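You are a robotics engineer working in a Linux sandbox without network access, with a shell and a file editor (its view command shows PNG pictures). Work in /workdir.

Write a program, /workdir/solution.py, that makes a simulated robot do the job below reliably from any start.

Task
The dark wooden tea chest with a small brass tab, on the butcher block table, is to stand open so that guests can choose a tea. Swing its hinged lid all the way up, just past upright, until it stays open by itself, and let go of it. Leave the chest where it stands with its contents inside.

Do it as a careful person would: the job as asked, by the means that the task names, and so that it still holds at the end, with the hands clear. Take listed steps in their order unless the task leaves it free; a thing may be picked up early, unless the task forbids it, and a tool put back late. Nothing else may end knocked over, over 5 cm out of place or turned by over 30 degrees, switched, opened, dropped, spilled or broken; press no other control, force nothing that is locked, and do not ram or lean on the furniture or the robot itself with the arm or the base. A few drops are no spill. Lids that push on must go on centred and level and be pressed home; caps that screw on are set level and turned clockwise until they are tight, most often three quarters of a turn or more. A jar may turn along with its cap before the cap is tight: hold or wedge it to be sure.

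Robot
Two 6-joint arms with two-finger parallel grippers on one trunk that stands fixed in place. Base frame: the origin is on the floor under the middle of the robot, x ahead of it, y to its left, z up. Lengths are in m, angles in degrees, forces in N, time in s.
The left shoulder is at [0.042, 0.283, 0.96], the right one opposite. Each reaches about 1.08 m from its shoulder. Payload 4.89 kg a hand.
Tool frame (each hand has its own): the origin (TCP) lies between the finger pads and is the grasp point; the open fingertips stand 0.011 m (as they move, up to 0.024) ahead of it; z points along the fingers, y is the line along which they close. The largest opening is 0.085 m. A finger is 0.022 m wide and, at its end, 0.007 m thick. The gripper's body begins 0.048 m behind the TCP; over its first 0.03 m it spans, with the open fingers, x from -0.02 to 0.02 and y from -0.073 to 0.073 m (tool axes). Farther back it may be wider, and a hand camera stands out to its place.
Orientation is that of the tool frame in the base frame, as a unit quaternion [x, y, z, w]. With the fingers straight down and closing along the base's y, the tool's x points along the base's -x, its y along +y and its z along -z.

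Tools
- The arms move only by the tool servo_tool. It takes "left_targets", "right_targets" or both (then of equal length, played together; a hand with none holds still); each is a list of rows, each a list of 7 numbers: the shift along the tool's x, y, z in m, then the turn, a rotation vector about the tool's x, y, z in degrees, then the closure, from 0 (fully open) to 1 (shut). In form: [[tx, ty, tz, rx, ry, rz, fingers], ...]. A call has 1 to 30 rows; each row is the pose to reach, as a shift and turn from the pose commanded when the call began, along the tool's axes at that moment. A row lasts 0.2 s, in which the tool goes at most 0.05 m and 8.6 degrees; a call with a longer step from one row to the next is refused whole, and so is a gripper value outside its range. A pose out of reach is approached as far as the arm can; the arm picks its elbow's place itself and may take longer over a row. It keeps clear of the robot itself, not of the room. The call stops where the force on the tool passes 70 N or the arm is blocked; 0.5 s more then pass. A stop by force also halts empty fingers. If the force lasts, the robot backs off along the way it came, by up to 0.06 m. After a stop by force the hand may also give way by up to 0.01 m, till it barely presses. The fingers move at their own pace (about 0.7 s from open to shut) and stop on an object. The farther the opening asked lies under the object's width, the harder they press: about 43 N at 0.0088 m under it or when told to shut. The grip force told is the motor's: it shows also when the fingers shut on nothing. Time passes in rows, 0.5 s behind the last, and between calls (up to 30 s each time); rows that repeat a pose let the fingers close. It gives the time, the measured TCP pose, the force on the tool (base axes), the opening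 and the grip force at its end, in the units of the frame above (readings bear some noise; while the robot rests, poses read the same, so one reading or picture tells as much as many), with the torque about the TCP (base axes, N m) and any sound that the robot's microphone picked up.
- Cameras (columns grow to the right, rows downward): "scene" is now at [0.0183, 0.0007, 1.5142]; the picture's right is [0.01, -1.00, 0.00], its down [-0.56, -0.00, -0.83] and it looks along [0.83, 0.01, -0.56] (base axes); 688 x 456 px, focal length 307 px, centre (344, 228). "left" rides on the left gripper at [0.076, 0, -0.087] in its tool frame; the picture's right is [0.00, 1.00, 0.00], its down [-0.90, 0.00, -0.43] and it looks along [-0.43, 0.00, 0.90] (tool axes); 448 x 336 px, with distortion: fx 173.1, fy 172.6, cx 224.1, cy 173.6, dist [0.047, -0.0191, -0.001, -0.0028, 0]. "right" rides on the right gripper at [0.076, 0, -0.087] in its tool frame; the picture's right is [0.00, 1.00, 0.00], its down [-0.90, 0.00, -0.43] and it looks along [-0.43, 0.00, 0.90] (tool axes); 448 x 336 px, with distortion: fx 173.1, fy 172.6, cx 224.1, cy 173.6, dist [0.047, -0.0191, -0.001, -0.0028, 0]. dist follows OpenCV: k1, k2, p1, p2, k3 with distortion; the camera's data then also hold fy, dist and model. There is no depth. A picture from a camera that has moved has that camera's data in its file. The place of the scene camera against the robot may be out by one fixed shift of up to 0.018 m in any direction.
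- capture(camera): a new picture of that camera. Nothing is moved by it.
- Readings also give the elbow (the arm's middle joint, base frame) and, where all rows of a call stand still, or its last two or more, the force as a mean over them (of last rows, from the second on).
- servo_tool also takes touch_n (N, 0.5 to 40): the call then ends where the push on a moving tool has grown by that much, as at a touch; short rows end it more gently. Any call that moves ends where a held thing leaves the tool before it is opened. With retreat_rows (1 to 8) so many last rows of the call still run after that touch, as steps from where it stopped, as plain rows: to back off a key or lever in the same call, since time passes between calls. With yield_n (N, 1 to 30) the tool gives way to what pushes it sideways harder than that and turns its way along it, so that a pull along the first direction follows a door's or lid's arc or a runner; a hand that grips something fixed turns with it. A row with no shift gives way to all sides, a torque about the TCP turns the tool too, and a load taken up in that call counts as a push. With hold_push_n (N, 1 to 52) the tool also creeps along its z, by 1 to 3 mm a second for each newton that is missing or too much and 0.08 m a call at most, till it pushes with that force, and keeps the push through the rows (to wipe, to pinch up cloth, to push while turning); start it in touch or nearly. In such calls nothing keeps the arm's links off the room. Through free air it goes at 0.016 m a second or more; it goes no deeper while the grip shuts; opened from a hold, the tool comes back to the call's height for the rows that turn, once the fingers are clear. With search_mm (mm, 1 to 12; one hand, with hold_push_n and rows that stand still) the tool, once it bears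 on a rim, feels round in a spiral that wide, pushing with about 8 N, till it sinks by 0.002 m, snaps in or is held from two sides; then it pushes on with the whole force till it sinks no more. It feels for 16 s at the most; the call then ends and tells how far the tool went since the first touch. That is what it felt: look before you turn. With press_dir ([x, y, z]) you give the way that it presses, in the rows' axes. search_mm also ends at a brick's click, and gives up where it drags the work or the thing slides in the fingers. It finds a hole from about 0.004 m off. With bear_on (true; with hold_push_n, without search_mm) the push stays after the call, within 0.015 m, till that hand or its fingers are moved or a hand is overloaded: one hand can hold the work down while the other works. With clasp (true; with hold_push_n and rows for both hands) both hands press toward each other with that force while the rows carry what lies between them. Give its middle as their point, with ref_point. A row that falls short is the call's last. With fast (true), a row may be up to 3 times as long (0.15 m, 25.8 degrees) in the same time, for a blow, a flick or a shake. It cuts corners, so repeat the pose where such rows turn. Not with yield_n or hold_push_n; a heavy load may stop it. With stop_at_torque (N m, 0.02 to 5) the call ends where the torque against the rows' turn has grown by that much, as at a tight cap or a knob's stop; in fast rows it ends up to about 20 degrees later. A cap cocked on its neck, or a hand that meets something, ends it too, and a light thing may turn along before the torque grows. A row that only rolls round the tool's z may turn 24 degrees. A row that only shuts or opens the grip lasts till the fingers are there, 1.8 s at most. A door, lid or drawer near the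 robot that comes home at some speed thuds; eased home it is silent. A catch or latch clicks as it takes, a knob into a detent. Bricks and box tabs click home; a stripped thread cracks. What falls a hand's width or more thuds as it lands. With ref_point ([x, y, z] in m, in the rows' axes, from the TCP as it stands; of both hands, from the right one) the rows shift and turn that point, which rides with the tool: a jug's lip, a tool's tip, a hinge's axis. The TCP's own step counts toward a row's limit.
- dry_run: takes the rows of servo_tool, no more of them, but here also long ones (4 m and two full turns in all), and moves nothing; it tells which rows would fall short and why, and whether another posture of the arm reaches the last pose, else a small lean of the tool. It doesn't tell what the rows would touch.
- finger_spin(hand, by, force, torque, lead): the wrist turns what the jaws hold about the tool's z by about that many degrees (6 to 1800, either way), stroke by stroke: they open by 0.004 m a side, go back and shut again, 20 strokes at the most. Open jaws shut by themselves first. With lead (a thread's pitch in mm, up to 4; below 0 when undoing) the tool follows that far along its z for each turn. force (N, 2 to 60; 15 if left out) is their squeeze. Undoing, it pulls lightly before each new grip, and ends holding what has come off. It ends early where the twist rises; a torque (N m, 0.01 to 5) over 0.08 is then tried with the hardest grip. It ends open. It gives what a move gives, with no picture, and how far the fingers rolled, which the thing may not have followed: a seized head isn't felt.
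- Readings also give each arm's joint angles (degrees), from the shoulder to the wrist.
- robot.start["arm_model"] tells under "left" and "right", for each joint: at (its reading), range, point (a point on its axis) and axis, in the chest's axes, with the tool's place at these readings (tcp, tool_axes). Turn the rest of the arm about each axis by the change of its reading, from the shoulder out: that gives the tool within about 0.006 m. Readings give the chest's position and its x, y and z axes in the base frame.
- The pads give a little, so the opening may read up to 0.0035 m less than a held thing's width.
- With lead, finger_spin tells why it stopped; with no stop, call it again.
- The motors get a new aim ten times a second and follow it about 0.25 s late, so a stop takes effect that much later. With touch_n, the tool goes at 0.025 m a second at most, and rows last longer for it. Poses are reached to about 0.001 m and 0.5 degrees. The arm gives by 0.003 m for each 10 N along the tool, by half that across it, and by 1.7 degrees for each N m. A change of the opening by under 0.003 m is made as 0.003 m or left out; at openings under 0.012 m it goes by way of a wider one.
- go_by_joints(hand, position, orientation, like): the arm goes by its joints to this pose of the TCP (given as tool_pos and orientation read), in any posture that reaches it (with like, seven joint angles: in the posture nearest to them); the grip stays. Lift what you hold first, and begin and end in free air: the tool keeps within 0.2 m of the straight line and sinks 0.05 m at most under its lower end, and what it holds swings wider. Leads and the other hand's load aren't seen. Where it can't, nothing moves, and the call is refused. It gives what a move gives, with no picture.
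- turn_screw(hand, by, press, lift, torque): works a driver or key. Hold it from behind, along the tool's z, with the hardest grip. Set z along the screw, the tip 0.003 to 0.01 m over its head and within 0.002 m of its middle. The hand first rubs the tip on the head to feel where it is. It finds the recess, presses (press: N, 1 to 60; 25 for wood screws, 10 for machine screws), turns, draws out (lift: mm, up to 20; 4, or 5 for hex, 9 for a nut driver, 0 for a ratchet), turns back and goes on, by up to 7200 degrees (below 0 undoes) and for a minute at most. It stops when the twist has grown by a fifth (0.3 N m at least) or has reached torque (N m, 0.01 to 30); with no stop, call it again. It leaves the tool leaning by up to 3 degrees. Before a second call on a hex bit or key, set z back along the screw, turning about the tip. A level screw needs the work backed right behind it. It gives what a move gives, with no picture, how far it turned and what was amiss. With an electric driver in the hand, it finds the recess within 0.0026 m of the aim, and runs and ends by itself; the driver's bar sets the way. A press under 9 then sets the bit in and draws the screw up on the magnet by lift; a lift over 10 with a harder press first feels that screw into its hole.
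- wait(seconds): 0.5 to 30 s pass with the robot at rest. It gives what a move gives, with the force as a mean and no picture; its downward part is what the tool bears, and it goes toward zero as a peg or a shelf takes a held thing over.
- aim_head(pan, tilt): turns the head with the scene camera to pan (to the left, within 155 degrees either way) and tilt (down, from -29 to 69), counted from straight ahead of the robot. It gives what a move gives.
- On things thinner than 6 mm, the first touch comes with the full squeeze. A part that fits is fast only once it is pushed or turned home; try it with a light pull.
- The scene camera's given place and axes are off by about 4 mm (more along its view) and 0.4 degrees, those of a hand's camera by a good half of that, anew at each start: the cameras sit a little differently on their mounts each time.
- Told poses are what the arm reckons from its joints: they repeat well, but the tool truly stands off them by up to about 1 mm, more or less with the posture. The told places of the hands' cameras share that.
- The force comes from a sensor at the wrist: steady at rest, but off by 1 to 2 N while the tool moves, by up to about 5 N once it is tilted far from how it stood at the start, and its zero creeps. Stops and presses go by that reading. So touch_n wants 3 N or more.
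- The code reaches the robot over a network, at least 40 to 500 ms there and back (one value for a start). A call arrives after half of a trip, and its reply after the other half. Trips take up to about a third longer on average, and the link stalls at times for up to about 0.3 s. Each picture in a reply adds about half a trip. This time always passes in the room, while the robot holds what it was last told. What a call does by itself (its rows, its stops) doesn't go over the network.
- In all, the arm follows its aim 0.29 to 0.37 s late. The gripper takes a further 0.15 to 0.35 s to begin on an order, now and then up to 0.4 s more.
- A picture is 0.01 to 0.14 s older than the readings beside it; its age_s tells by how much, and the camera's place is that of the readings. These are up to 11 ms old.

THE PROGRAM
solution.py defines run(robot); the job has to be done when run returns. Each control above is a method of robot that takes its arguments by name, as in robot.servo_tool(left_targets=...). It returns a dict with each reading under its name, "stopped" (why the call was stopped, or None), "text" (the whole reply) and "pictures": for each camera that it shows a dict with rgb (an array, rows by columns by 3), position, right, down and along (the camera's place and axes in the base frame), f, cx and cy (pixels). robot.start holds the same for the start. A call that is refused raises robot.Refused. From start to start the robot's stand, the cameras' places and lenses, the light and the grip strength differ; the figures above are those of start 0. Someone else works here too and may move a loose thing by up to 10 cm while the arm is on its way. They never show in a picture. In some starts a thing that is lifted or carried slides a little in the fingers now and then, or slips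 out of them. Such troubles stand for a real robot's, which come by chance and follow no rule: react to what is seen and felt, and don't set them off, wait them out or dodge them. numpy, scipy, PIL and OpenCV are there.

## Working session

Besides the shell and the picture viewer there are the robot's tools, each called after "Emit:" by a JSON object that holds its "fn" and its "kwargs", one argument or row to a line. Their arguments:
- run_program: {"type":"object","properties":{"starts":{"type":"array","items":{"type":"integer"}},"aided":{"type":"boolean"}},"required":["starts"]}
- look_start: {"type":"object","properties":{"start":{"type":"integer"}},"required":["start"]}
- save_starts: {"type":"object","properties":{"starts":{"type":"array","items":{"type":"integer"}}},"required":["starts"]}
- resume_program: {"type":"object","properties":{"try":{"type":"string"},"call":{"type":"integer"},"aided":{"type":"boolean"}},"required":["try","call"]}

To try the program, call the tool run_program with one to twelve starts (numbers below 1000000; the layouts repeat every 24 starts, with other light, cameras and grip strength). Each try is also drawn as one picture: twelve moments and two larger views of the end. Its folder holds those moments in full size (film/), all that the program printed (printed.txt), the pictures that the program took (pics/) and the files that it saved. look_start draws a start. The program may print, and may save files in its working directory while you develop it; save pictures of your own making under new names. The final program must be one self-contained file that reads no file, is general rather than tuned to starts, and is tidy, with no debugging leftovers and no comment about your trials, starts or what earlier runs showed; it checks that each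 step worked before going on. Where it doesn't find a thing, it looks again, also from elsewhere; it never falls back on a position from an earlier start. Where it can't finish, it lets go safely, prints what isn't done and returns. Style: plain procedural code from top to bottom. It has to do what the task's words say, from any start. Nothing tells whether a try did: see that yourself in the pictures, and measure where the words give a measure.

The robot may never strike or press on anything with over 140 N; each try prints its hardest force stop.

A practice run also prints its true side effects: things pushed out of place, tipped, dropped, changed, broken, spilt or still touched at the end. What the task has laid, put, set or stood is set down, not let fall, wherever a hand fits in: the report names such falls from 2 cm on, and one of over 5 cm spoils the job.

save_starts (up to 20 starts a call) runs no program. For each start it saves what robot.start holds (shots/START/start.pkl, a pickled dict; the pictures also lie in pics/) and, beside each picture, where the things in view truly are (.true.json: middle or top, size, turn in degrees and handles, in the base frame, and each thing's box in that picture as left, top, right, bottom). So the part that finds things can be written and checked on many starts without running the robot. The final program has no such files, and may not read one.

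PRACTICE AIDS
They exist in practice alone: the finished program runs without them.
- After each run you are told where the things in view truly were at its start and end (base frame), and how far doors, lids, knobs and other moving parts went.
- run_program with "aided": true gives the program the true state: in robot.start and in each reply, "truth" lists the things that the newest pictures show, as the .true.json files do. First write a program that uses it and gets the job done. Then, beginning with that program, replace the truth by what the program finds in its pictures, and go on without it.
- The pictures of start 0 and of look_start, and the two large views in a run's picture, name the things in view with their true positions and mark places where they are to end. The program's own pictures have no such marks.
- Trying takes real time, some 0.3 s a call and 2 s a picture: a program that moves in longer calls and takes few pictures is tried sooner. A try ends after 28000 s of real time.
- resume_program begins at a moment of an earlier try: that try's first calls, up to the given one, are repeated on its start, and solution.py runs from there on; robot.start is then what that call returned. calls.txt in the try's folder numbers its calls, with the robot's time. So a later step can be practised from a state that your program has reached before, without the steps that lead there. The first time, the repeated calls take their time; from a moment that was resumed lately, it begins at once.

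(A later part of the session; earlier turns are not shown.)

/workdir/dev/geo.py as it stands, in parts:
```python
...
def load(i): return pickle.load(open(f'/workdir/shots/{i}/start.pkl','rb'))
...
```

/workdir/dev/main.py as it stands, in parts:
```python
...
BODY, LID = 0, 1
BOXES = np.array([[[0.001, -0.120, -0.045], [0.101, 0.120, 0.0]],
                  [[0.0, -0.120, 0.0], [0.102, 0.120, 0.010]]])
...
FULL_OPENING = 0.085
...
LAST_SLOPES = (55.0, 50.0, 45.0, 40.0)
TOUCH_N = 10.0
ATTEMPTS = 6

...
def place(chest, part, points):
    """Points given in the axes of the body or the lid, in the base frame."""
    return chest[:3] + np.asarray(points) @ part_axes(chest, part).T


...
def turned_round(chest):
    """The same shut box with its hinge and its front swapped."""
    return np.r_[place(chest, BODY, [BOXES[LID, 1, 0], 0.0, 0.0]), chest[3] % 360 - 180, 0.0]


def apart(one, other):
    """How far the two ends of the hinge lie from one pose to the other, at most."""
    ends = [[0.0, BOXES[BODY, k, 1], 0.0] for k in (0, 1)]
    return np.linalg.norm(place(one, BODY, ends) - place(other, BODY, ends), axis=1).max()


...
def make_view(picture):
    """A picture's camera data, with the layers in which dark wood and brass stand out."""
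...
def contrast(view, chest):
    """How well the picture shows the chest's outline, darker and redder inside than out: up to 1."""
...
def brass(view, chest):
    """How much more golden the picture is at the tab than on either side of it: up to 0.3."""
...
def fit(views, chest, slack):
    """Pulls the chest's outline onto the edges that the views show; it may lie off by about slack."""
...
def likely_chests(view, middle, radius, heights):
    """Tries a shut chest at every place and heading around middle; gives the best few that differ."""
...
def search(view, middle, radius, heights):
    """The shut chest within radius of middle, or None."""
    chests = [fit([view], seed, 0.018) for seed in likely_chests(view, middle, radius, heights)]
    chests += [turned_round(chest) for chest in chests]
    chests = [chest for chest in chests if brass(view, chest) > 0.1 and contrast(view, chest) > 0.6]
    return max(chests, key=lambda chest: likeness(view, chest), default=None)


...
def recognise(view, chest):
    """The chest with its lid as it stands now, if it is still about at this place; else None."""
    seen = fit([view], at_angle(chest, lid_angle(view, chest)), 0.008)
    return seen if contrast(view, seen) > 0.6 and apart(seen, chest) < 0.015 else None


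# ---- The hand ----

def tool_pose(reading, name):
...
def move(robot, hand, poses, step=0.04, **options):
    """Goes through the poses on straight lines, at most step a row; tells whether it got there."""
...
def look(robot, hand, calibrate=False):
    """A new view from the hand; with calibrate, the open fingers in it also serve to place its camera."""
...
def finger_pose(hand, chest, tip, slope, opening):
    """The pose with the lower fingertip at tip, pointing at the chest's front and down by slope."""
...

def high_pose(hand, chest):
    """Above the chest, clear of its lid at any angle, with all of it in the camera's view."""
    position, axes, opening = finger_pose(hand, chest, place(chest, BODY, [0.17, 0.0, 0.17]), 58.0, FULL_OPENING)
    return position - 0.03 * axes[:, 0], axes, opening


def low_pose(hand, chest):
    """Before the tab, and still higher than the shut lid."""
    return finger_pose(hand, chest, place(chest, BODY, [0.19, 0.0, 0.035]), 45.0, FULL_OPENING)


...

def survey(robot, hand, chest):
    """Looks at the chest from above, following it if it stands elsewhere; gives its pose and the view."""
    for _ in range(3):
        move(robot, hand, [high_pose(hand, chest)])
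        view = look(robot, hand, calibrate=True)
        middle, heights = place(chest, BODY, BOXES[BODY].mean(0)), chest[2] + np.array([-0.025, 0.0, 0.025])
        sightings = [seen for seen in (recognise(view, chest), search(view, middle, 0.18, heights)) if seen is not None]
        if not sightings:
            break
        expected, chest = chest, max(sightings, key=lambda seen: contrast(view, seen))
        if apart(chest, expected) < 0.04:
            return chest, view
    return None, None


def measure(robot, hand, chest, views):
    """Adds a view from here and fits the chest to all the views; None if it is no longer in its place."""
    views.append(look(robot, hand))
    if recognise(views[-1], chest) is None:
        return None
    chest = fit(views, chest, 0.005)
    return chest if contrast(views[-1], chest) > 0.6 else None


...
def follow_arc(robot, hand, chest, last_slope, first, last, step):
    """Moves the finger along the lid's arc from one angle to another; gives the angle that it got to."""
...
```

```bash
cd /workdir && nproc && cat > dev/t_scene.py <<'EOF'
import os; os.environ['OMP_NUM_THREADS']='1'; os.environ['OPENBLAS_NUM_THREADS']='1'
import sys,json,time,pickle; sys.path.insert(0,'/workdir/dev')
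from main import *
from multiprocessing import Pool
np.set_printoptions(precision=3,suppress=True,linewidth=150)
def one(i):
    d=pickle.load(open(f'/workdir/shots/{i}/start.pkl','rb'))
    t=[t for t in json.load(open(f'/workdir/shots/{i}/pics/000_scene.true.json'))['things'] if t['name']=='tea chest lid'][0]
    v=make_view(d['pictures']['scene'])
    cs=[fit([v],s,0.018) for s in likely_chests(v,(0.7,0.0),0.5,np.arange(0.7,1.16,0.05))]
    cs+=[turned_round(c) for c in cs]
    good=[c for c in cs if np.linalg.norm(c[:3]-t['pivot'])<0.06 and abs(c[3]-135)<10]
    bad=[c for c in cs if not any(c is g for g in good)]
    c=search(v,(0.7,0.0),0.5,np.arange(0.7,1.16,0.05))
    p=t['pivot']
    return (i,np.array(p),None if c is None else ((c[:3]-p)*1000).round(0),None if c is None else (round(float(c[3]-135),1),round(float(contrast(v,c)),2),round(float(brass(v,c)),2)),
        'bad',max((round(float(brass(v,b)),2),round(float(contrast(v,b)),2)) for b in bad),'mean',round(float(d['pictures']['scene']['rgb'].mean())))
if __name__=='__main__':
    cv2.setNumThreads(1)
    with Pool(os.cpu_count()) as P:
        for r in P.map(one,sorted(int(x) for x in os.listdir('/workdir/shots'))): print(*r)
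EOF
python dev/t_scene.py
```

```text
2
0 [ 0.828 -0.05   0.954] [21.  8.  2.] (-0.2, 0.94, 0.3) bad (0.17, 0.54) mean 131
1 [0.828 0.021 0.954] [10. -3.  1.] (-0.1, 0.97, 0.3) bad (0.02, 0.51) mean 128
2 [ 0.793 -0.015  0.954] [ 8.  3. -4.] (0.4, 0.97, 0.3) bad (0.02, 0.51) mean 133
3 [ 0.828 -0.05   0.954] [17.  5. -8.] (-0.1, 0.99, 0.3) bad (0.1, 0.49) mean 127
4 [0.828 0.021 0.954] [10.  2.  5.] (-0.0, 0.98, 0.3) bad (0.01, 0.54) mean 119
5 [ 0.793 -0.015  0.954] [ 4. -1.  4.] (-0.2, 0.98, 0.3) bad (0.0, 0.97) mean 137
6 [ 0.828 -0.05   0.954] [-3.  5. 12.] (-0.4, 0.98, 0.3) bad (0.01, 0.69) mean 138
7 [0.828 0.021 0.954] [ 17. -11.  11.] (-0.5, 0.99, 0.3) bad (0.07, 0.41) mean 122
8 [ 0.793 -0.015  0.954] [17.  1. -3.] (0.2, 0.98, 0.3) bad (0.03, 0.53) mean 113
9 [ 0.828 -0.05   0.954] [6. 5. 9.] (-0.3, 0.94, 0.3) bad (0.13, 0.59) mean 114
10 [0.828 0.021 0.954] [8. 4. 4.] (-0.2, 0.97, 0.3) bad (0.0, 0.96) mean 139
11 [ 0.793 -0.015  0.954] [ 4. -2.  5.] (-0.4, 0.97, 0.3) bad (0.0, 0.97) mean 129
12 [ 0.828 -0.05   0.954] [ 10. -17.   2.] (-0.4, 0.97, 0.3) bad (0.19, 0.57) mean 124
13 [0.828 0.021 0.954] [ 10. -15.  -2.] (-0.1, 0.98, 0.3) bad (0.0, 0.98) mean 147
14 [ 0.793 -0.015  0.954] [ 0. -0. -4.] (-0.5, 0.95, 0.3) bad (0.3, 0.56) mean 134
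15 [ 0.828 -0.05   0.954] [3. 6. 0.] (-0.3, 0.98, 0.3) bad (0.27, 0.46) mean 123
16 [0.828 0.021 0.954] [  1. -11.  -4.] (0.2, 0.95, 0.3) bad (0.16, 0.53) mean 119
17 [ 0.793 -0.015  0.954] [ 8. -4.  3.] (-0.2, 0.98, 0.3) bad (0.07, 0.53) mean 136
18 [ 0.863 -0.015  0.954] [14.  8.  2.] (0.2, 0.98, 0.3) bad (0.03, 0.58) mean 163
19 [ 0.793 -0.015  0.954] [3. 3. 7.] (-0.4, 0.97, 0.3) bad (0.25, 0.5) mean 130
20 [ 0.793 -0.015  0.954] [-5.  8.  4.] (0.0, 0.96, 0.3) bad (0.08, 0.43) mean 139
21 [ 0.793 -0.015  0.954] [14. -8.  8.] (-0.6, 0.96, 0.3) bad (0.01, 0.47) mean 131
22 [ 0.793 -0.015  0.954] [11. -5.  4.] (0.0, 0.97, 0.3) bad (0.17, 0.52) mean 133
23 [ 0.793 -0.015  0.954] [ 7. -2.  3.] (-0.2, 0.96, 0.3) bad (0.23, 0.43) mean 128
200 [ 0.793 -0.015  0.954] [12. -8. -3.] (0.1, 0.97, 0.3) bad (0.2, 0.47) mean 136
201 [ 0.828 -0.05   0.954] [ 0. -0. -2.] (-0.2, 0.98, 0.3) bad (0.09, 0.61) mean 122
202 [0.828 0.021 0.954] [8. 2. 4.] (-0.4, 0.98, 0.3) bad (0.07, 0.56) mean 156
203 [ 0.793 -0.015  0.954] [8. 8. 3.] (-0.3, 0.99, 0.3) bad (0.0, 0.99) mean 147
204 [ 0.828 -0.05   0.954] [-1. -6. -2.] (0.5, 0.98, 0.3) bad (0.01, 0.54) mean 176
205 [0.828 0.021 0.954] [-3.  4. -1.] (0.1, 0.98, 0.3) bad (0.03, 0.67) mean 133
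206 [ 0.793 -0.015  0.954] [-8.  0.  3.] (-0.1, 0.96, 0.3) bad (0.21, 0.42) mean 119
207 [ 0.828 -0.05   0.954] [ 3. -9.  6.] (-0.1, 0.95, 0.3) bad (0.21, 0.54) mean 118
208 [0.828 0.021 0.954] [20. 14. -1.] (-0.3, 0.98, 0.3) bad (0.04, 0.47) mean 129
209 [ 0.793 -0.015  0.954] [ 9. -3.  1.] (0.2, 0.98, 0.3) bad (0.01, 0.66) mean 138
210 [ 0.863 -0.015  0.954] [3. 6. 6.] (-0.1, 0.98, 0.3) bad (0.06, 0.55) mean 122
211 [ 0.793 -0.015  0.954] [10. -4.  1.] (-0.2, 0.97, 0.3) bad (0.07, 0.5) mean 120
212 [ 0.793 -0.015  0.954] [-1.  0. -0.] (0.0, 0.98, 0.3) bad (0.02, 0.47) mean 132
213 [ 0.793 -0.015  0.954] [ 4. -3. -4.] (-0.2, 0.98, 0.3) bad (0.03, 0.66) mean 150
214 [ 0.793 -0.015  0.954] [  5. -11.  -1.] (0.3, 0.98, 0.3) bad (0.24, 0.46) mean 139
215 [ 0.793 -0.015  0.954] [13. -5. -8.] (-0.2, 0.95, 0.3) bad (0.18, 0.47) mean 126
216 [ 0.828 -0.05   0.954] [-6.  2. -0.] (0.1, 0.98, 0.3) bad (0.3, 0.44) mean 134
217 [0.828 0.021 0.954] [-5. -7. -5.] (0.3, 0.97, 0.3) bad (0.04, 0.49) mean 191
218 [ 0.793 -0.015  0.954] [-5. -3.  5.] (-0.5, 0.97, 0.3) bad (0.01, 0.52) mean 123
219 [ 0.828 -0.05   0.954] [ 11. -10.  -1.] (-0.3, 0.99, 0.3) bad (0.02, 0.52) mean 119
220 [0.828 0.021 0.954] [-7. -8. 10.] (-0.6, 0.99, 0.3) bad (0.18, 0.47) mean 143
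221 [ 0.793 -0.015  0.954] [ 5. -5. -2.] (-0.5, 0.98, 0.3) bad (0.04, 0.63) mean 138
222 [ 0.828 -0.05   0.954] [-3.  2.  4.] (-0.2, 0.97, 0.3) bad (0.03, 0.65) mean 111
223 [0.828 0.021 0.954] [12. -6.  0.] (-0.4, 0.96, 0.3) bad (0.19, 0.51) mean 113
224 [ 0.793 -0.015  0.954] [14. -4.  6.] (-0.1, 0.98, 0.3) bad (0.0, 0.98) mean 131
225 [ 0.828 -0.05   0.954] [10. 11. -2.] (0.6, 0.96, 0.3) bad (0.01, 0.54) mean 122
226 [0.828 0.021 0.954] [-2.  7.  1.] (0.5, 0.97, 0.3) bad (0.02, 0.58) mean 129
227 [ 0.793 -0.015  0.954] [ 1. -7. -3.] (0.3, 0.98, 0.3) bad (0.09, 0.54) mean 132
228 [ 0.828 -0.05   0.954] [11. -9. -4.] (0.0, 0.99, 0.3) bad (0.08, 0.6) mean 136
229 [0.828 0.021 0.954] [11. 10.  2.] (0.0, 0.96, 0.3) bad (0.03, 0.58) mean 131
230 [ 0.793 -0.015  0.954] [12. 10.  4.] (0.4, 0.97, 0.3) bad (0.27, 0.49) mean 120
231 [ 0.828 -0.05   0.954] [9. 2. 1.] (0.1, 0.96, 0.3) bad (0.3, 0.52) mean 110
232 [0.828 0.021 0.954] [16. -2.  4.] (-0.1, 0.96, 0.3) bad (0.01, 0.64) mean 134
233 [ 0.793 -0.015  0.954] [  7. -13.   8.] (-0.4, 0.97, 0.3) bad (0.22, 0.42) mean 144
234 [ 0.863 -0.015  0.954] [ 4.  0. -7.] (0.1, 0.96, 0.3) bad (0.0, 0.96) mean 136
235 [ 0.793 -0.015  0.954] [ 8. -3.  9.] (0.2, 0.98, 0.3) bad (0.0, 0.98) mean 126
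236 [ 0.793 -0.015  0.954] [6. 3. 2.] (-0.0, 0.98, 0.3) bad (0.3, 0.43) mean 112
237 [ 0.793 -0.015  0.954] [-3.  4.  1.] (0.1, 0.98, 0.3) bad (0.02, 0.56) mean 128
238 [ 0.793 -0.015  0.954] [12.  6. -8.] (-0.1, 0.99, 0.3) bad (0.02, 0.64) mean 136
239 [ 0.793 -0.015  0.954] [ 6. 20. -3.] (0.3, 0.96, 0.3) bad (0.02, 0.53) mean 126
240 [ 0.828 -0.05   0.954] [-2.  5. 12.] (-0.2, 0.99, 0.3) bad (0.08, 0.58) mean 118
241 [0.828 0.021 0.954] [ 7.  3. -1.] (0.1, 0.99, 0.3) bad (0.06, 0.49) mean 130
242 [ 0.793 -0.015  0.954] [ 1.  2. 10.] (0.3, 0.98, 0.3) bad (0.0, 0.98) mean 107
243 [ 0.828 -0.05   0.954] [-1. -6. 11.] (-0.4, 0.97, 0.3) bad (0.23, 0.51) mean 108
244 [0.828 0.021 0.954] [5. 1. 8.] (0.1, 0.97, 0.3) bad (0.0, 0.96) mean 128
245 [ 0.793 -0.015  0.954] [ 4. -6.  4.] (-0.1, 0.98, 0.3) bad (0.0, 0.98) mean 123
246 [ 0.828 -0.05   0.954] [ 6. -0. -2.] (-0.0, 0.98, 0.3) bad (0.08, 0.56) mean 134
247 [0.828 0.021 0.954] [-2. -6.  5.] (-0.2, 0.98, 0.3) bad (0.02, 0.64) mean 140
248 [ 0.793 -0.015  0.954] [ -4. -10.   5.] (-0.1, 0.97, 0.3) bad (0.2, 0.45) mean 141
249 [ 0.828 -0.05   0.954] [-1. -7.  4.] (-0.4, 0.97, 0.3) bad (0.13, 0.5) mean 125
250 [0.828 0.021 0.954] [-2. -6.  2.] (-0.3, 0.98, 0.3) bad (0.03, 0.49) mean 123
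251 [ 0.793 -0.015  0.954] [-3.  7.  4.] (0.1, 0.98, 0.3) bad (0.02, 0.58) mean 115
252 [ 0.828 -0.05   0.954] [-2.  4. 10.] (-0.2, 0.97, 0.3) bad (0.24, 0.46) mean 123
253 [0.828 0.021 0.954] [  4. -12.  -1.] (-0.5, 0.98, 0.3) bad (0.07, 0.46) mean 123
254 [ 0.793 -0.015  0.954] [-5. -3. -3.] (0.1, 0.99, 0.3) bad (0.3, 0.4) mean 121
255 [ 0.828 -0.05   0.954] [-11.  -8.   0.] (0.1, 0.96, 0.3) bad (0.28, 0.46) mean 125
256 [0.828 0.021 0.954] [ 7. 16.  1.] (0.1, 0.97, 0.3) bad (0.01, 0.55) mean 130
257 [ 0.793 -0.015  0.954] [-12.  -3.   0.] (-0.0, 0.94, 0.3) bad (0.14, 0.54) mean 97
258 [ 0.863 -0.015  0.954] [ 1. -1. -7.] (0.1, 0.98, 0.3) bad (0.06, 0.63) mean 124
259 [ 0.793 -0.015  0.954] [19.  3.  5.] (-0.1, 0.98, 0.3) bad (0.05, 0.51) mean 133
260 [ 0.793 -0.015  0.954] [ 6.  2. -2.] (0.2, 0.97, 0.3) bad (0.02, 0.65) mean 134
261 [ 0.793 -0.015  0.954] [ 9.  3. -0.] (0.1, 0.96, 0.3) bad (0.06, 0.6) mean 132
262 [ 0.793 -0.015  0.954] [-5.  6. -0.] (0.3, 0.97, 0.3) bad (0.03, 0.49) mean 141
263 [ 0.793 -0.015  0.954] [-6.  9.  1.] (0.4, 0.99, 0.3) bad (0.05, 0.61) mean 121
264 [ 0.828 -0.05   0.954] [ 6. -2. -2.] (-0.1, 0.99, 0.3) bad (0.3, 0.43) mean 113
265 [0.828 0.021 0.954] [-2. -5.  7.] (-0.1, 0.98, 0.3) bad (0.09, 0.47) mean 142
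266 [ 0.793 -0.015  0.954] [ 8. -7.  2.] (-0.0, 0.98, 0.3) bad (0.03, 0.59) mean 116
267 [ 0.828 -0.05   0.954] [-8. -4.  5.] (-0.3, 0.98, 0.3) bad (0.04, 0.57) mean 117
268 [0.828 0.021 0.954] [ 11. -10.   7.] (-0.2, 0.96, 0.3) bad (0.0, 0.96) mean 122
269 [ 0.793 -0.015  0.954] [ 6.  8. -3.] (0.6, 0.97, 0.3) bad (0.02, 0.53) mean 139
270 [ 0.828 -0.05   0.954] [12. 10. -4.] (0.5, 0.98, 0.3) bad (0.26, 0.48) mean 121
271 [0.828 0.021 0.954] [ 2. -5. -2.] (-0.1, 0.95, 0.3) bad (0.02, 0.55) mean 135
272 [ 0.793 -0.015  0.954] [15.  0.  4.] (-0.5, 0.96, 0.3) bad (0.08, 0.6) mean 126
273 [ 0.828 -0.05   0.954] [4. 9. 3.] (0.1, 0.96, 0.3) bad (0.1, 0.62) mean 129
274 [0.828 0.021 0.954] [17. -2. -3.] (0.3, 0.91, 0.3) bad (0.03, 0.49) mean 120
275 [ 0.793 -0.015  0.954] [10. 10.  5.] (0.1, 0.97, 0.3) bad (0.01, 0.59) mean 112
276 [ 0.828 -0.05   0.954] [  2. -13.   7.] (-0.3, 0.98, 0.3) bad (0.24, 0.53) mean 126
277 [0.828 0.021 0.954] [13. -5. -1.] (0.3, 0.98, 0.3) bad (0.03, 0.48) mean 119
278 [ 0.793 -0.015  0.954] [17.  0.  3.] (-0.2, 0.98, 0.3) bad (0.25, 0.47) mean 141
279 [ 0.828 -0.05   0.954] [ 7. -6.  2.] (-0.2, 0.98, 0.3) bad (0.15, 0.44) mean 130
```

```bash
cd /workdir && python - <<'EOF'
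s=open('dev/main.py').read()
s=s.replace('''TOUCH_N = 10.0
''','''VIEWPOINTS = ((0.17, 0.17, 58.0), (0.23, 0.14, 45.0), (0.18, 0.24, 60.0))
TOUCH_N = 10.0
''')
a=s.index('def high_pose('); b=s.index('def low_pose(')
s=s[:a]+'''def high_pose(hand, chest, front, height, slope):
    """Above the chest, clear of its lid at any angle, with all of it in the camera's view."""
    position, axes, opening = finger_pose(hand, chest, place(chest, BODY, [front, 0.0, height]), slope, FULL_OPENING)
    return position - 0.03 * axes[:, 0], axes, opening


'''+s[b:]
a=s.index('def survey('); b=s.index('def measure(')
s=s[:a]+'''def survey(robot, hand, chest):
    """Looks at the chest from above, following it if it stands elsewhere; gives its pose and the view."""
    for viewpoint in VIEWPOINTS:
        for _ in range(2):
            move(robot, hand, [high_pose(hand, chest, *viewpoint)])
            view = look(robot, hand, calibrate=True)
            middle, heights = place(chest, BODY, BOXES[BODY].mean(0)), chest[2] + np.array([-0.025, 0.0, 0.025])
            sightings = [recognise(view, chest), search(view, middle, 0.18, heights)]
            sightings = [seen for seen in sightings if seen is not None]
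            if not sightings:
                break
            expected, chest = chest, max(sightings, key=lambda seen: contrast(view, seen))
            if apart(chest, expected) < 0.04:
                return chest, view
    return None, None


'''+s[b:]
open('dev/main.py','w').write(s)
EOF
cat > dev/tail_short.py <<'EOF'


# ---- DEV ----
import pickle, time
np.set_printoptions(precision=3, suppress=True, linewidth=170)
LOG = []
def _wrap(name, show):
    f = globals()[name]
    def g(*a, **k):
        r = f(*a, **k); t = show(a, k, r)
        if t is not False: print(name, t)
        return r
    globals()[name] = g
def _c(view, c): return None if c is None else (c, round(float(contrast(view, c)), 2), round(float(brass(view, c)), 2))
_wrap("survey", lambda a, k, r: _c(r[1], r[0]))
_wrap("search", lambda a, k, r: None if r is None else False)
_wrap("measure", lambda a, k, r: None if r is None else False)
_wrap("reach_under_tab", lambda a, k, r: r)
_wrap("reachable", lambda a, k, r: False if r else "NO")
_wrap("follow_arc", lambda a, k, r: False if r == a[5] and r > a[4] else (a[4], a[5], r))
def _m(a, k, r):
    R = a[1]["reading"]; n = a[1]["name"]
    snd = [l for l in R["text"].split("\n") if any(w in l.lower() for w in ("sound", "thud", "heard", "short"))]
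    return False if r and not snd else (r, R["clock"], R["stopped"], R[n + "_ft_force"], snd)
_wrap("move", _m)
_hv = hand_view
def hand_view(picture, reading, name, shift):
    if not LOG or LOG[-1][0] is not picture: LOG.append((picture, {k: v for k, v in reading.items() if k != "pictures"}, name))
    return _hv(picture, reading, name, shift)
_run = run
def run(robot):
    try: _run(robot)
    finally: pickle.dump(LOG, open("log.pkl", "wb"))
EOF
cat > dev/tail_shift.py <<'EOF'
_run2 = run
def run(robot):
    rng = np.random.default_rng(int(robot.start["pictures"]["scene"]["rgb"].sum()))
    stage = STAGES[rng.integers(len(STAGES))]
    a = rng.uniform(0, 2 * np.pi); d = rng.choice(DIST)
    off = np.array([d * np.cos(a), d * np.sin(a), 0, rng.uniform(-20, 20) * d / 0.1, 0])
    print("SCENARIO", stage, off, "in chest axes", off[:3] @ Rotation.from_euler("Z", 135, degrees=True).as_matrix())
    f = globals()[stage]; used = []
    def shifted(c):
        m = place(c, BODY, [0.05, 0, 0]); c = c + off
        return np.r_[c[:3] + m + off[:3] - place(c, BODY, [0.05, 0, 0]), c[3:]]
    def g(*a, **k):
        r = f(*a, **k)
        if used: return r
        used.append(1)
        return (shifted(r[0]), r[1]) if stage == "survey" else shifted(r)
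    globals()[stage] = g
    _run2(robot)
EOF
(cat dev/main.py dev/tail_short.py; echo 'STAGES=["find_chest","survey"]; DIST=[0.1,0.1,0.05]'; cat dev/tail_shift.py) > solution.py && python -c "import solution"
```

```text
(no output)
```

Emit:
{"fn": "run_program", "kwargs": {
  "starts": [217,257,204,18,19,21,22,23,242,243,231,274]
}}

```text
start 217: the program ran to its end; ended at 44 s after 26 calls; force stops 0; side effects: none; picture: runs/012_start217/film.png
truly, at the start (base frame, m): tea chest lid middle [0.792, 0.057, 0.959], turned to -0.0 degrees (shut 0.0, open 100.0); tea chest middle [0.792, 0.057, 0.931], turned -135.0 degrees
truly, at the end (base frame, m): tea chest lid middle [0.838, 0.01, 1.004], turned to 100.0 degrees (shut 0.0, open 100.0); black tea sachet middle [0.737, 0.001, 0.926], turned -133.0 degrees; mint sachet middle [0.793, 0.056, 0.926], turned -133.0 degrees; tea chest middle [0.793, 0.056, 0.931], turned -135.0 degrees
truly, parts that move: tea chest lid turns from 0 (shut) to 100 (open) degrees: -0 at the start, -0 to 100 on the way, 100 at the end
SCENARIO survey [-0.007  0.049  0.    -4.397  0.   ] in chest axes [ 0.04 -0.03  0.  ]
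survey (array([  0.828,   0.019,   0.947, 134.894,   2.91 ]), 0.83, 0.3)
measure None
reach_under_tab None
survey (array([  0.828,   0.02 ,   0.95 , 135.07 ,   0.   ]), 0.83, 0.3)
reach_under_tab [  0.829   0.02    0.952 135.051   0.   ]
search None
survey (array([  0.83 ,   0.018,   0.951, 134.899,  97.791]), 0.94, 0.04)
The tea chest stands open.

start 257: the program ran to its end; ended at 43 s after 26 calls; force stops 0; side effects: none; picture: runs/012_start257/film.png
truly, at the start (base frame, m): tea chest lid middle [0.756, 0.022, 0.959], turned to -0.0 degrees (shut 0.0, open 100.0)
truly, at the end (base frame, m): tea chest lid middle [0.803, -0.025, 1.004], turned to 100.0 degrees (shut 0.0, open 100.0)
truly, parts that move: tea chest lid turns from 0 (shut) to 100 (open) degrees: -0 at the start, -0 to 100 on the way, 100 at the end
SCENARIO survey [ 0.037 -0.034  0.     7.358  0.   ] in chest axes [-0.05  -0.002  0.   ]
survey (array([  0.793,  -0.015,   0.949, 134.821,   0.   ]), 0.78, 0.3)
measure None
reach_under_tab None
survey (array([  0.794,  -0.015,   0.949, 134.995,   0.   ]), 0.76, 0.3)
reach_under_tab [  0.794  -0.016   0.951 135.043   0.   ]
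search None
survey (array([  0.796,  -0.018,   0.949, 135.267,  97.651]), 0.93, 0.0)
The tea chest stands open.

start 204: the program ran to its end; ended at 43 s after 26 calls; force stops 0; side effects: none; picture: runs/012_start204/film.png
truly, at the start (base frame, m): tea chest lid middle [0.792, -0.014, 0.959], turned to -0.0 degrees (shut 0.0, open 100.0)
truly, at the end (base frame, m): tea chest lid middle [0.838, -0.06, 1.004], turned to 100.0 degrees (shut 0.0, open 100.0)
truly, parts that move: tea chest lid turns from 0 (shut) to 100 (open) degrees: -0 at the start, -0 to 100 on the way, 100 at the end
SCENARIO survey [ 0.032  0.095  0.    15.941  0.   ] in chest axes [ 0.044 -0.09   0.   ]
survey (array([  0.83 ,  -0.051,   0.948, 135.38 ,   1.636]), 0.82, 0.3)
measure None
reach_under_tab None
survey (array([  0.831,  -0.05 ,   0.948, 135.308,   2.125]), 0.8, 0.3)
reach_under_tab [  0.831  -0.05    0.952 135.568   0.264]
search None
survey (array([  0.832,  -0.052,   0.951, 135.473,  97.519]), 0.94, 0.0)
The tea chest stands open.

start 18: the program ran to its end; ended at 41 s after 20 calls; force stops 0; side effects: none; picture: runs/012_start18/film.png
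truly, at the start (base frame, m): tea chest lid middle [0.827, 0.022, 0.959], turned to -0.0 degrees (shut 0.0, open 100.0)
truly, at the end (base frame, m): tea chest lid middle [0.873, -0.025, 1.004], turned to 100.0 degrees (shut 0.0, open 100.0); black tea sachet middle [0.773, -0.034, 0.926], turned -133.0 degrees
truly, parts that move: tea chest lid turns from 0 (shut) to 100 (open) degrees: -0 at the start, -0 to 100 on the way, 100 at the end
SCENARIO find_chest [ -0.012  -0.099   0.    -17.578   0.   ] in chest axes [-0.062  0.078  0.   ]
survey (array([  0.866,  -0.015,   0.95 , 135.242,   0.   ]), 0.81, 0.3)
reach_under_tab [  0.866  -0.015   0.952 135.209   0.   ]
search None
survey (array([  0.868,  -0.016,   0.951, 135.109,  97.328]), 0.94, 0.01)
The tea chest stands open.

start 19: the program ran to its end; ended at 44 s after 26 calls; force stops 0; side effects: none; picture: runs/012_start19/film.png
truly, at the start (base frame, m): tea chest lid middle [0.756, 0.022, 0.959], turned to -0.0 degrees (shut 0.0, open 100.0)
truly, at the end (base frame, m): tea chest lid middle [0.803, -0.025, 1.004], turned to 100.0 degrees (shut 0.0, open 100.0)
truly, parts that move: tea chest lid turns from 0 (shut) to 100 (open) degrees: -0 at the start, -0 to 100 on the way, 100 at the end
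SCENARIO survey [-0.046 -0.019  0.    -5.512  0.   ] in chest axes [0.019 0.046 0.   ]
survey (array([  0.794,  -0.015,   0.951, 135.042,   0.   ]), 0.83, 0.3)
measure None
reach_under_tab None
survey (array([  0.794,  -0.015,   0.951, 135.136,   0.   ]), 0.82, 0.3)
reach_under_tab [  0.794  -0.015   0.953 135.103   0.   ]
search None
survey (array([  0.795,  -0.017,   0.952, 134.965,  97.551]), 0.94, 0.08)
The tea chest stands open.

start 21: the program ran to its end; ended at 45 s after 26 calls; force stops 0; side effects: none; picture: runs/012_start21/film.png
truly, at the start (base frame, m): tea chest lid middle [0.756, 0.022, 0.959], turned to -0.0 degrees (shut 0.0, open 100.0)
truly, at the end (base frame, m): tea chest lid middle [0.803, -0.025, 1.004], turned to 100.0 degrees (shut 0.0, open 100.0)
truly, parts that move: tea chest lid turns from 0 (shut) to 100 (open) degrees: -0 at the start, -0 to 100 on the way, 100 at the end
SCENARIO survey [  0.08    0.06    0.    -10.739   0.   ] in chest axes [-0.014 -0.099  0.   ]
survey (array([  0.793,  -0.018,   0.95 , 134.313,   0.   ]), 0.83, 0.3)
measure None
reach_under_tab None
survey (array([  0.796,  -0.022,   0.941, 134.29 ,   6.524]), 0.83, 0.3)
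reach_under_tab [  0.794  -0.017   0.952 134.568   0.044]
search None
survey (array([  0.795,  -0.02 ,   0.951, 134.51 ,  97.28 ]), 0.93, 0.07)
The tea chest stands open.

start 22: the program ran to its end; ended at 37 s after 20 calls; force stops 0; side effects: none; picture: runs/012_start22/film.png
truly, at the start (base frame, m): tea chest lid middle [0.756, 0.022, 0.959], turned to -0.0 degrees (shut 0.0, open 100.0); lid middle [0.82, 0.488, 1.037], turned -135.0 degrees
truly, at the end (base frame, m): tea chest lid middle [0.803, -0.025, 1.004], turned to 100.0 degrees (shut 0.0, open 100.0); lid middle [0.82, 0.488, 1.037], turned -135.0 degrees
truly, parts that move: tea chest lid turns from 0 (shut) to 100 (open) degrees: -0 at the start, -0 to 100 on the way, 100 at the end
SCENARIO find_chest [ -0.078   0.062   0.    -11.219   0.   ] in chest axes [0.099 0.011 0.   ]
survey (array([  0.794,  -0.014,   0.95 , 135.179,   0.   ]), 0.7, 0.3)
reach_under_tab [  0.795  -0.015   0.951 135.365   0.   ]
search None
survey (array([  0.797,  -0.018,   0.95 , 135.294,  97.287]), 0.93, 0.0)
The tea chest stands open.

start 23: the program ran to its end; ended at 46 s after 26 calls; force stops 0; side effects: none; picture: runs/012_start23/film.png
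truly, at the start (base frame, m): tea chest lid middle [0.756, 0.022, 0.959], turned to -0.0 degrees (shut 0.0, open 100.0)
truly, at the end (base frame, m): tea chest lid middle [0.803, -0.025, 1.004], turned to 100.0 degrees (shut 0.0, open 100.0)
truly, parts that move: tea chest lid turns from 0 (shut) to 100 (open) degrees: -0 at the start, -0 to 100 on the way, 100 at the end
SCENARIO survey [-0.039  0.032  0.     2.753  0.   ] in chest axes [0.05  0.005 0.   ]
survey (array([  0.793,  -0.016,   0.948, 135.249,   0.   ]), 0.78, 0.3)
measure None
reach_under_tab None
survey (array([  0.794,  -0.015,   0.948, 135.386,   0.   ]), 0.76, 0.3)
reach_under_tab [  0.794  -0.015   0.95  135.537   0.   ]
search None
survey (array([  0.796,  -0.017,   0.949, 135.511,  97.758]), 0.9, 0.02)
The tea chest stands open.

start 242: the program ran to its end; ended at 44 s after 20 calls; force stops 0; side effects: none; picture: runs/012_start242/film.png
truly, at the start (base frame, m): tea chest lid middle [0.756, 0.022, 0.959], turned to -0.0 degrees (shut 0.0, open 100.0)
truly, at the end (base frame, m): tea chest lid middle [0.803, -0.025, 1.004], turned to 100.0 degrees (shut 0.0, open 100.0); black tea sachet middle [0.702, -0.035, 0.926], turned -133.0 degrees
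truly, parts that move: tea chest lid turns from 0 (shut) to 100 (open) degrees: -0 at the start, -0 to 100 on the way, 100 at the end
SCENARIO find_chest [-0.049  0.012  0.     3.314  0.   ] in chest axes [0.043 0.026 0.   ]
survey (array([  0.793,  -0.013,   0.95 , 135.226,   0.   ]), 0.8, 0.3)
reach_under_tab [  0.794  -0.014   0.951 135.356   0.   ]
search None
survey (array([  0.796,  -0.015,   0.951, 135.053,  96.96 ]), 0.94, 0.07)
The tea chest stands open.

start 243: the program ran to its end; ended at 38 s after 20 calls; force stops 0; side effects: none; picture: runs/012_start243/film.png
truly, at the start (base frame, m): tea chest lid middle [0.792, -0.014, 0.959], turned to -0.0 degrees (shut 0.0, open 100.0)
truly, at the end (base frame, m): tea chest lid middle [0.838, -0.06, 1.004], turned to 100.0 degrees (shut 0.0, open 100.0); black tea sachet middle [0.737, -0.07, 0.926], turned -133.0 degrees
truly, parts that move: tea chest lid turns from 0 (shut) to 100 (open) degrees: -0 at the start, -0 to 100 on the way, 100 at the end
SCENARIO find_chest [-0.096  0.027  0.    -0.051  0.   ] in chest axes [0.087 0.049 0.   ]
survey (array([  0.829,  -0.05 ,   0.95 , 135.33 ,   0.   ]), 0.74, 0.3)
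reach_under_tab [  0.83   -0.05    0.951 135.462   0.   ]
search None
survey (array([  0.832,  -0.052,   0.95 , 135.376,  97.322]), 0.93, 0.01)
The tea chest stands open.

start 231: the program ran to its end; ended at 47 s after 20 calls; force stops 0; side effects: none; picture: runs/012_start231/film.png
truly, at the start (base frame, m): tea chest lid middle [0.792, -0.014, 0.959], turned to -0.0 degrees (shut 0.0, open 100.0)
truly, at the end (base frame, m): tea chest lid middle [0.838, -0.06, 1.004], turned to 100.0 degrees (shut 0.0, open 100.0); black tea sachet middle [0.738, -0.07, 0.926], turned -133.0 degrees
truly, parts that move: tea chest lid turns from 0 (shut) to 100 (open) degrees: -0 at the start, -0 to 100 on the way, 100 at the end
SCENARIO find_chest [  0.014   0.099   0.    -19.251   0.   ] in chest axes [ 0.06 -0.08  0.  ]
survey (array([  0.829,  -0.051,   0.951, 134.881,   0.   ]), 0.77, 0.3)
reach_under_tab [  0.829  -0.051   0.953 135.079   0.   ]
search None
survey (array([  0.832,  -0.054,   0.951, 134.908,  97.071]), 0.92, 0.1)
The tea chest stands open.

start 274: the program ran to its end; ended at 48 s after 26 calls; force stops 0; side effects: none; picture: runs/012_start274/film.png
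truly, at the start (base frame, m): tea chest lid middle [0.792, 0.057, 0.959], turned to -0.0 degrees (shut 0.0, open 100.0)
truly, at the end (base frame, m): tea chest lid middle [0.838, 0.01, 1.004], turned to 100.0 degrees (shut 0.0, open 100.0)
truly, parts that move: tea chest lid turns from 0 (shut) to 100 (open) degrees: -0 at the start, -0 to 100 on the way, 100 at the end
SCENARIO survey [ 0.006 -0.1    0.    -1.765  0.   ] in chest axes [-0.075  0.066  0.   ]
survey (array([  0.828,   0.02 ,   0.949, 134.658,   0.   ]), 0.73, 0.3)
measure None
reach_under_tab None
survey (array([  0.829,   0.02 ,   0.949, 134.839,   0.   ]), 0.7, 0.3)
reach_under_tab [  0.83    0.02    0.951 135.2     0.   ]
search None
survey (array([  0.832,   0.017,   0.949, 135.14 ,  97.501]), 0.92, 0.0)
The tea chest stands open.
```

```bash
cd /workdir && python - <<'EOF'
s=open('dev/main.py').read()
a=s.index('def survey('); b=s.index('def measure(')
s=s[:a]+'''def survey(robot, hand, chest):
    """Looks at the chest from above, following it if it stands elsewhere; gives its pose and the view."""
    for viewpoint in VIEWPOINTS:
        for _ in range(2):
            move(robot, hand, [high_pose(hand, chest, *viewpoint)])
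            view = look(robot, hand, calibrate=True)
            expected, chest = chest, locate(view, chest)
            if chest is None:
                chest = expected
                break
            if apart(chest, expected) < 0.04:
                return chest, view
    return None, None


'''+s[b:]
s=s.replace('''# ---- The hand ----
''','''def locate(view, chest):
    """The chest at or near this place, or None; its lid counts as raised only if that fits clearly better."""
    middle = place(chest, BODY, BOXES[BODY].mean(0))
    shut = search(view, middle, 0.18, chest[2] + np.array([-0.025, 0.0, 0.025]))
    seen = recognise(view, chest)
    if shut is None or (seen is not None and contrast(view, seen) > contrast(view, shut) + 0.1):
        return seen
    return shut


# ---- The hand ----
''')
s=s.replace('''            expected, chest = chest, locate(view, chest)
            if chest is None:
                chest = expected
                break
            if apart(chest, expected) < 0.04:
                return chest, view
''','''            seen = locate(view, chest)
            if seen is None:
                break
            if apart(seen, chest) < 0.04:
                return seen, view
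            chest = seen
''')
open('dev/main.py','w').write(s)
EOF
cat > dev/tail_fail.py <<'EOF'
_run2 = run
def run(robot):
    rng = np.random.default_rng(int(robot.start["pictures"]["scene"]["rgb"].sum()))
    what = WHAT[rng.integers(len(WHAT))]
    used = []
    G = globals()
    if what == "miss":
        f = measure; n = []
        side = rng.integers(2)
        def g(*a, **k):
            r = f(*a, **k); n.append(1)
            if len(n) == 2: r = np.r_[place(r, BODY, [0, 0.04, 0] if side else [0.02, 0, 0]), r[3:]]
            return r
        G["measure"] = g; what += str(side)
    elif what == "held":
        f = follow_arc; stop = rng.choice([8., 20., 50., 70., 86.])
        def g(robot, hand, chest, ls, first, last, step):
            if not used and first < stop < last: used.append(1); last = stop
            return f(robot, hand, chest, ls, first, last, step)
        G["follow_arc"] = g; what += str(stop)
    elif what == "short":
        f = swing_lid; stop = rng.choice([80., 84., 88.])
        def g(robot, hand, chest, ls):
            if used: return f(robot, hand, chest, ls)
            used.append(1); follow_arc(robot, hand, chest, ls, chest[4], 70, 0.007); follow_arc(robot, hand, chest, ls, 70, stop, 0.003)
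        G["swing_lid"] = g; what += str(stop)
    print("SCENARIO", what)
    _run2(robot)
EOF
(cat dev/main.py dev/tail_short.py; echo 'WHAT=["miss","held","short"]'; cat dev/tail_fail.py) > solution.py && python -c "import solution"
```

```text
(no output)
```

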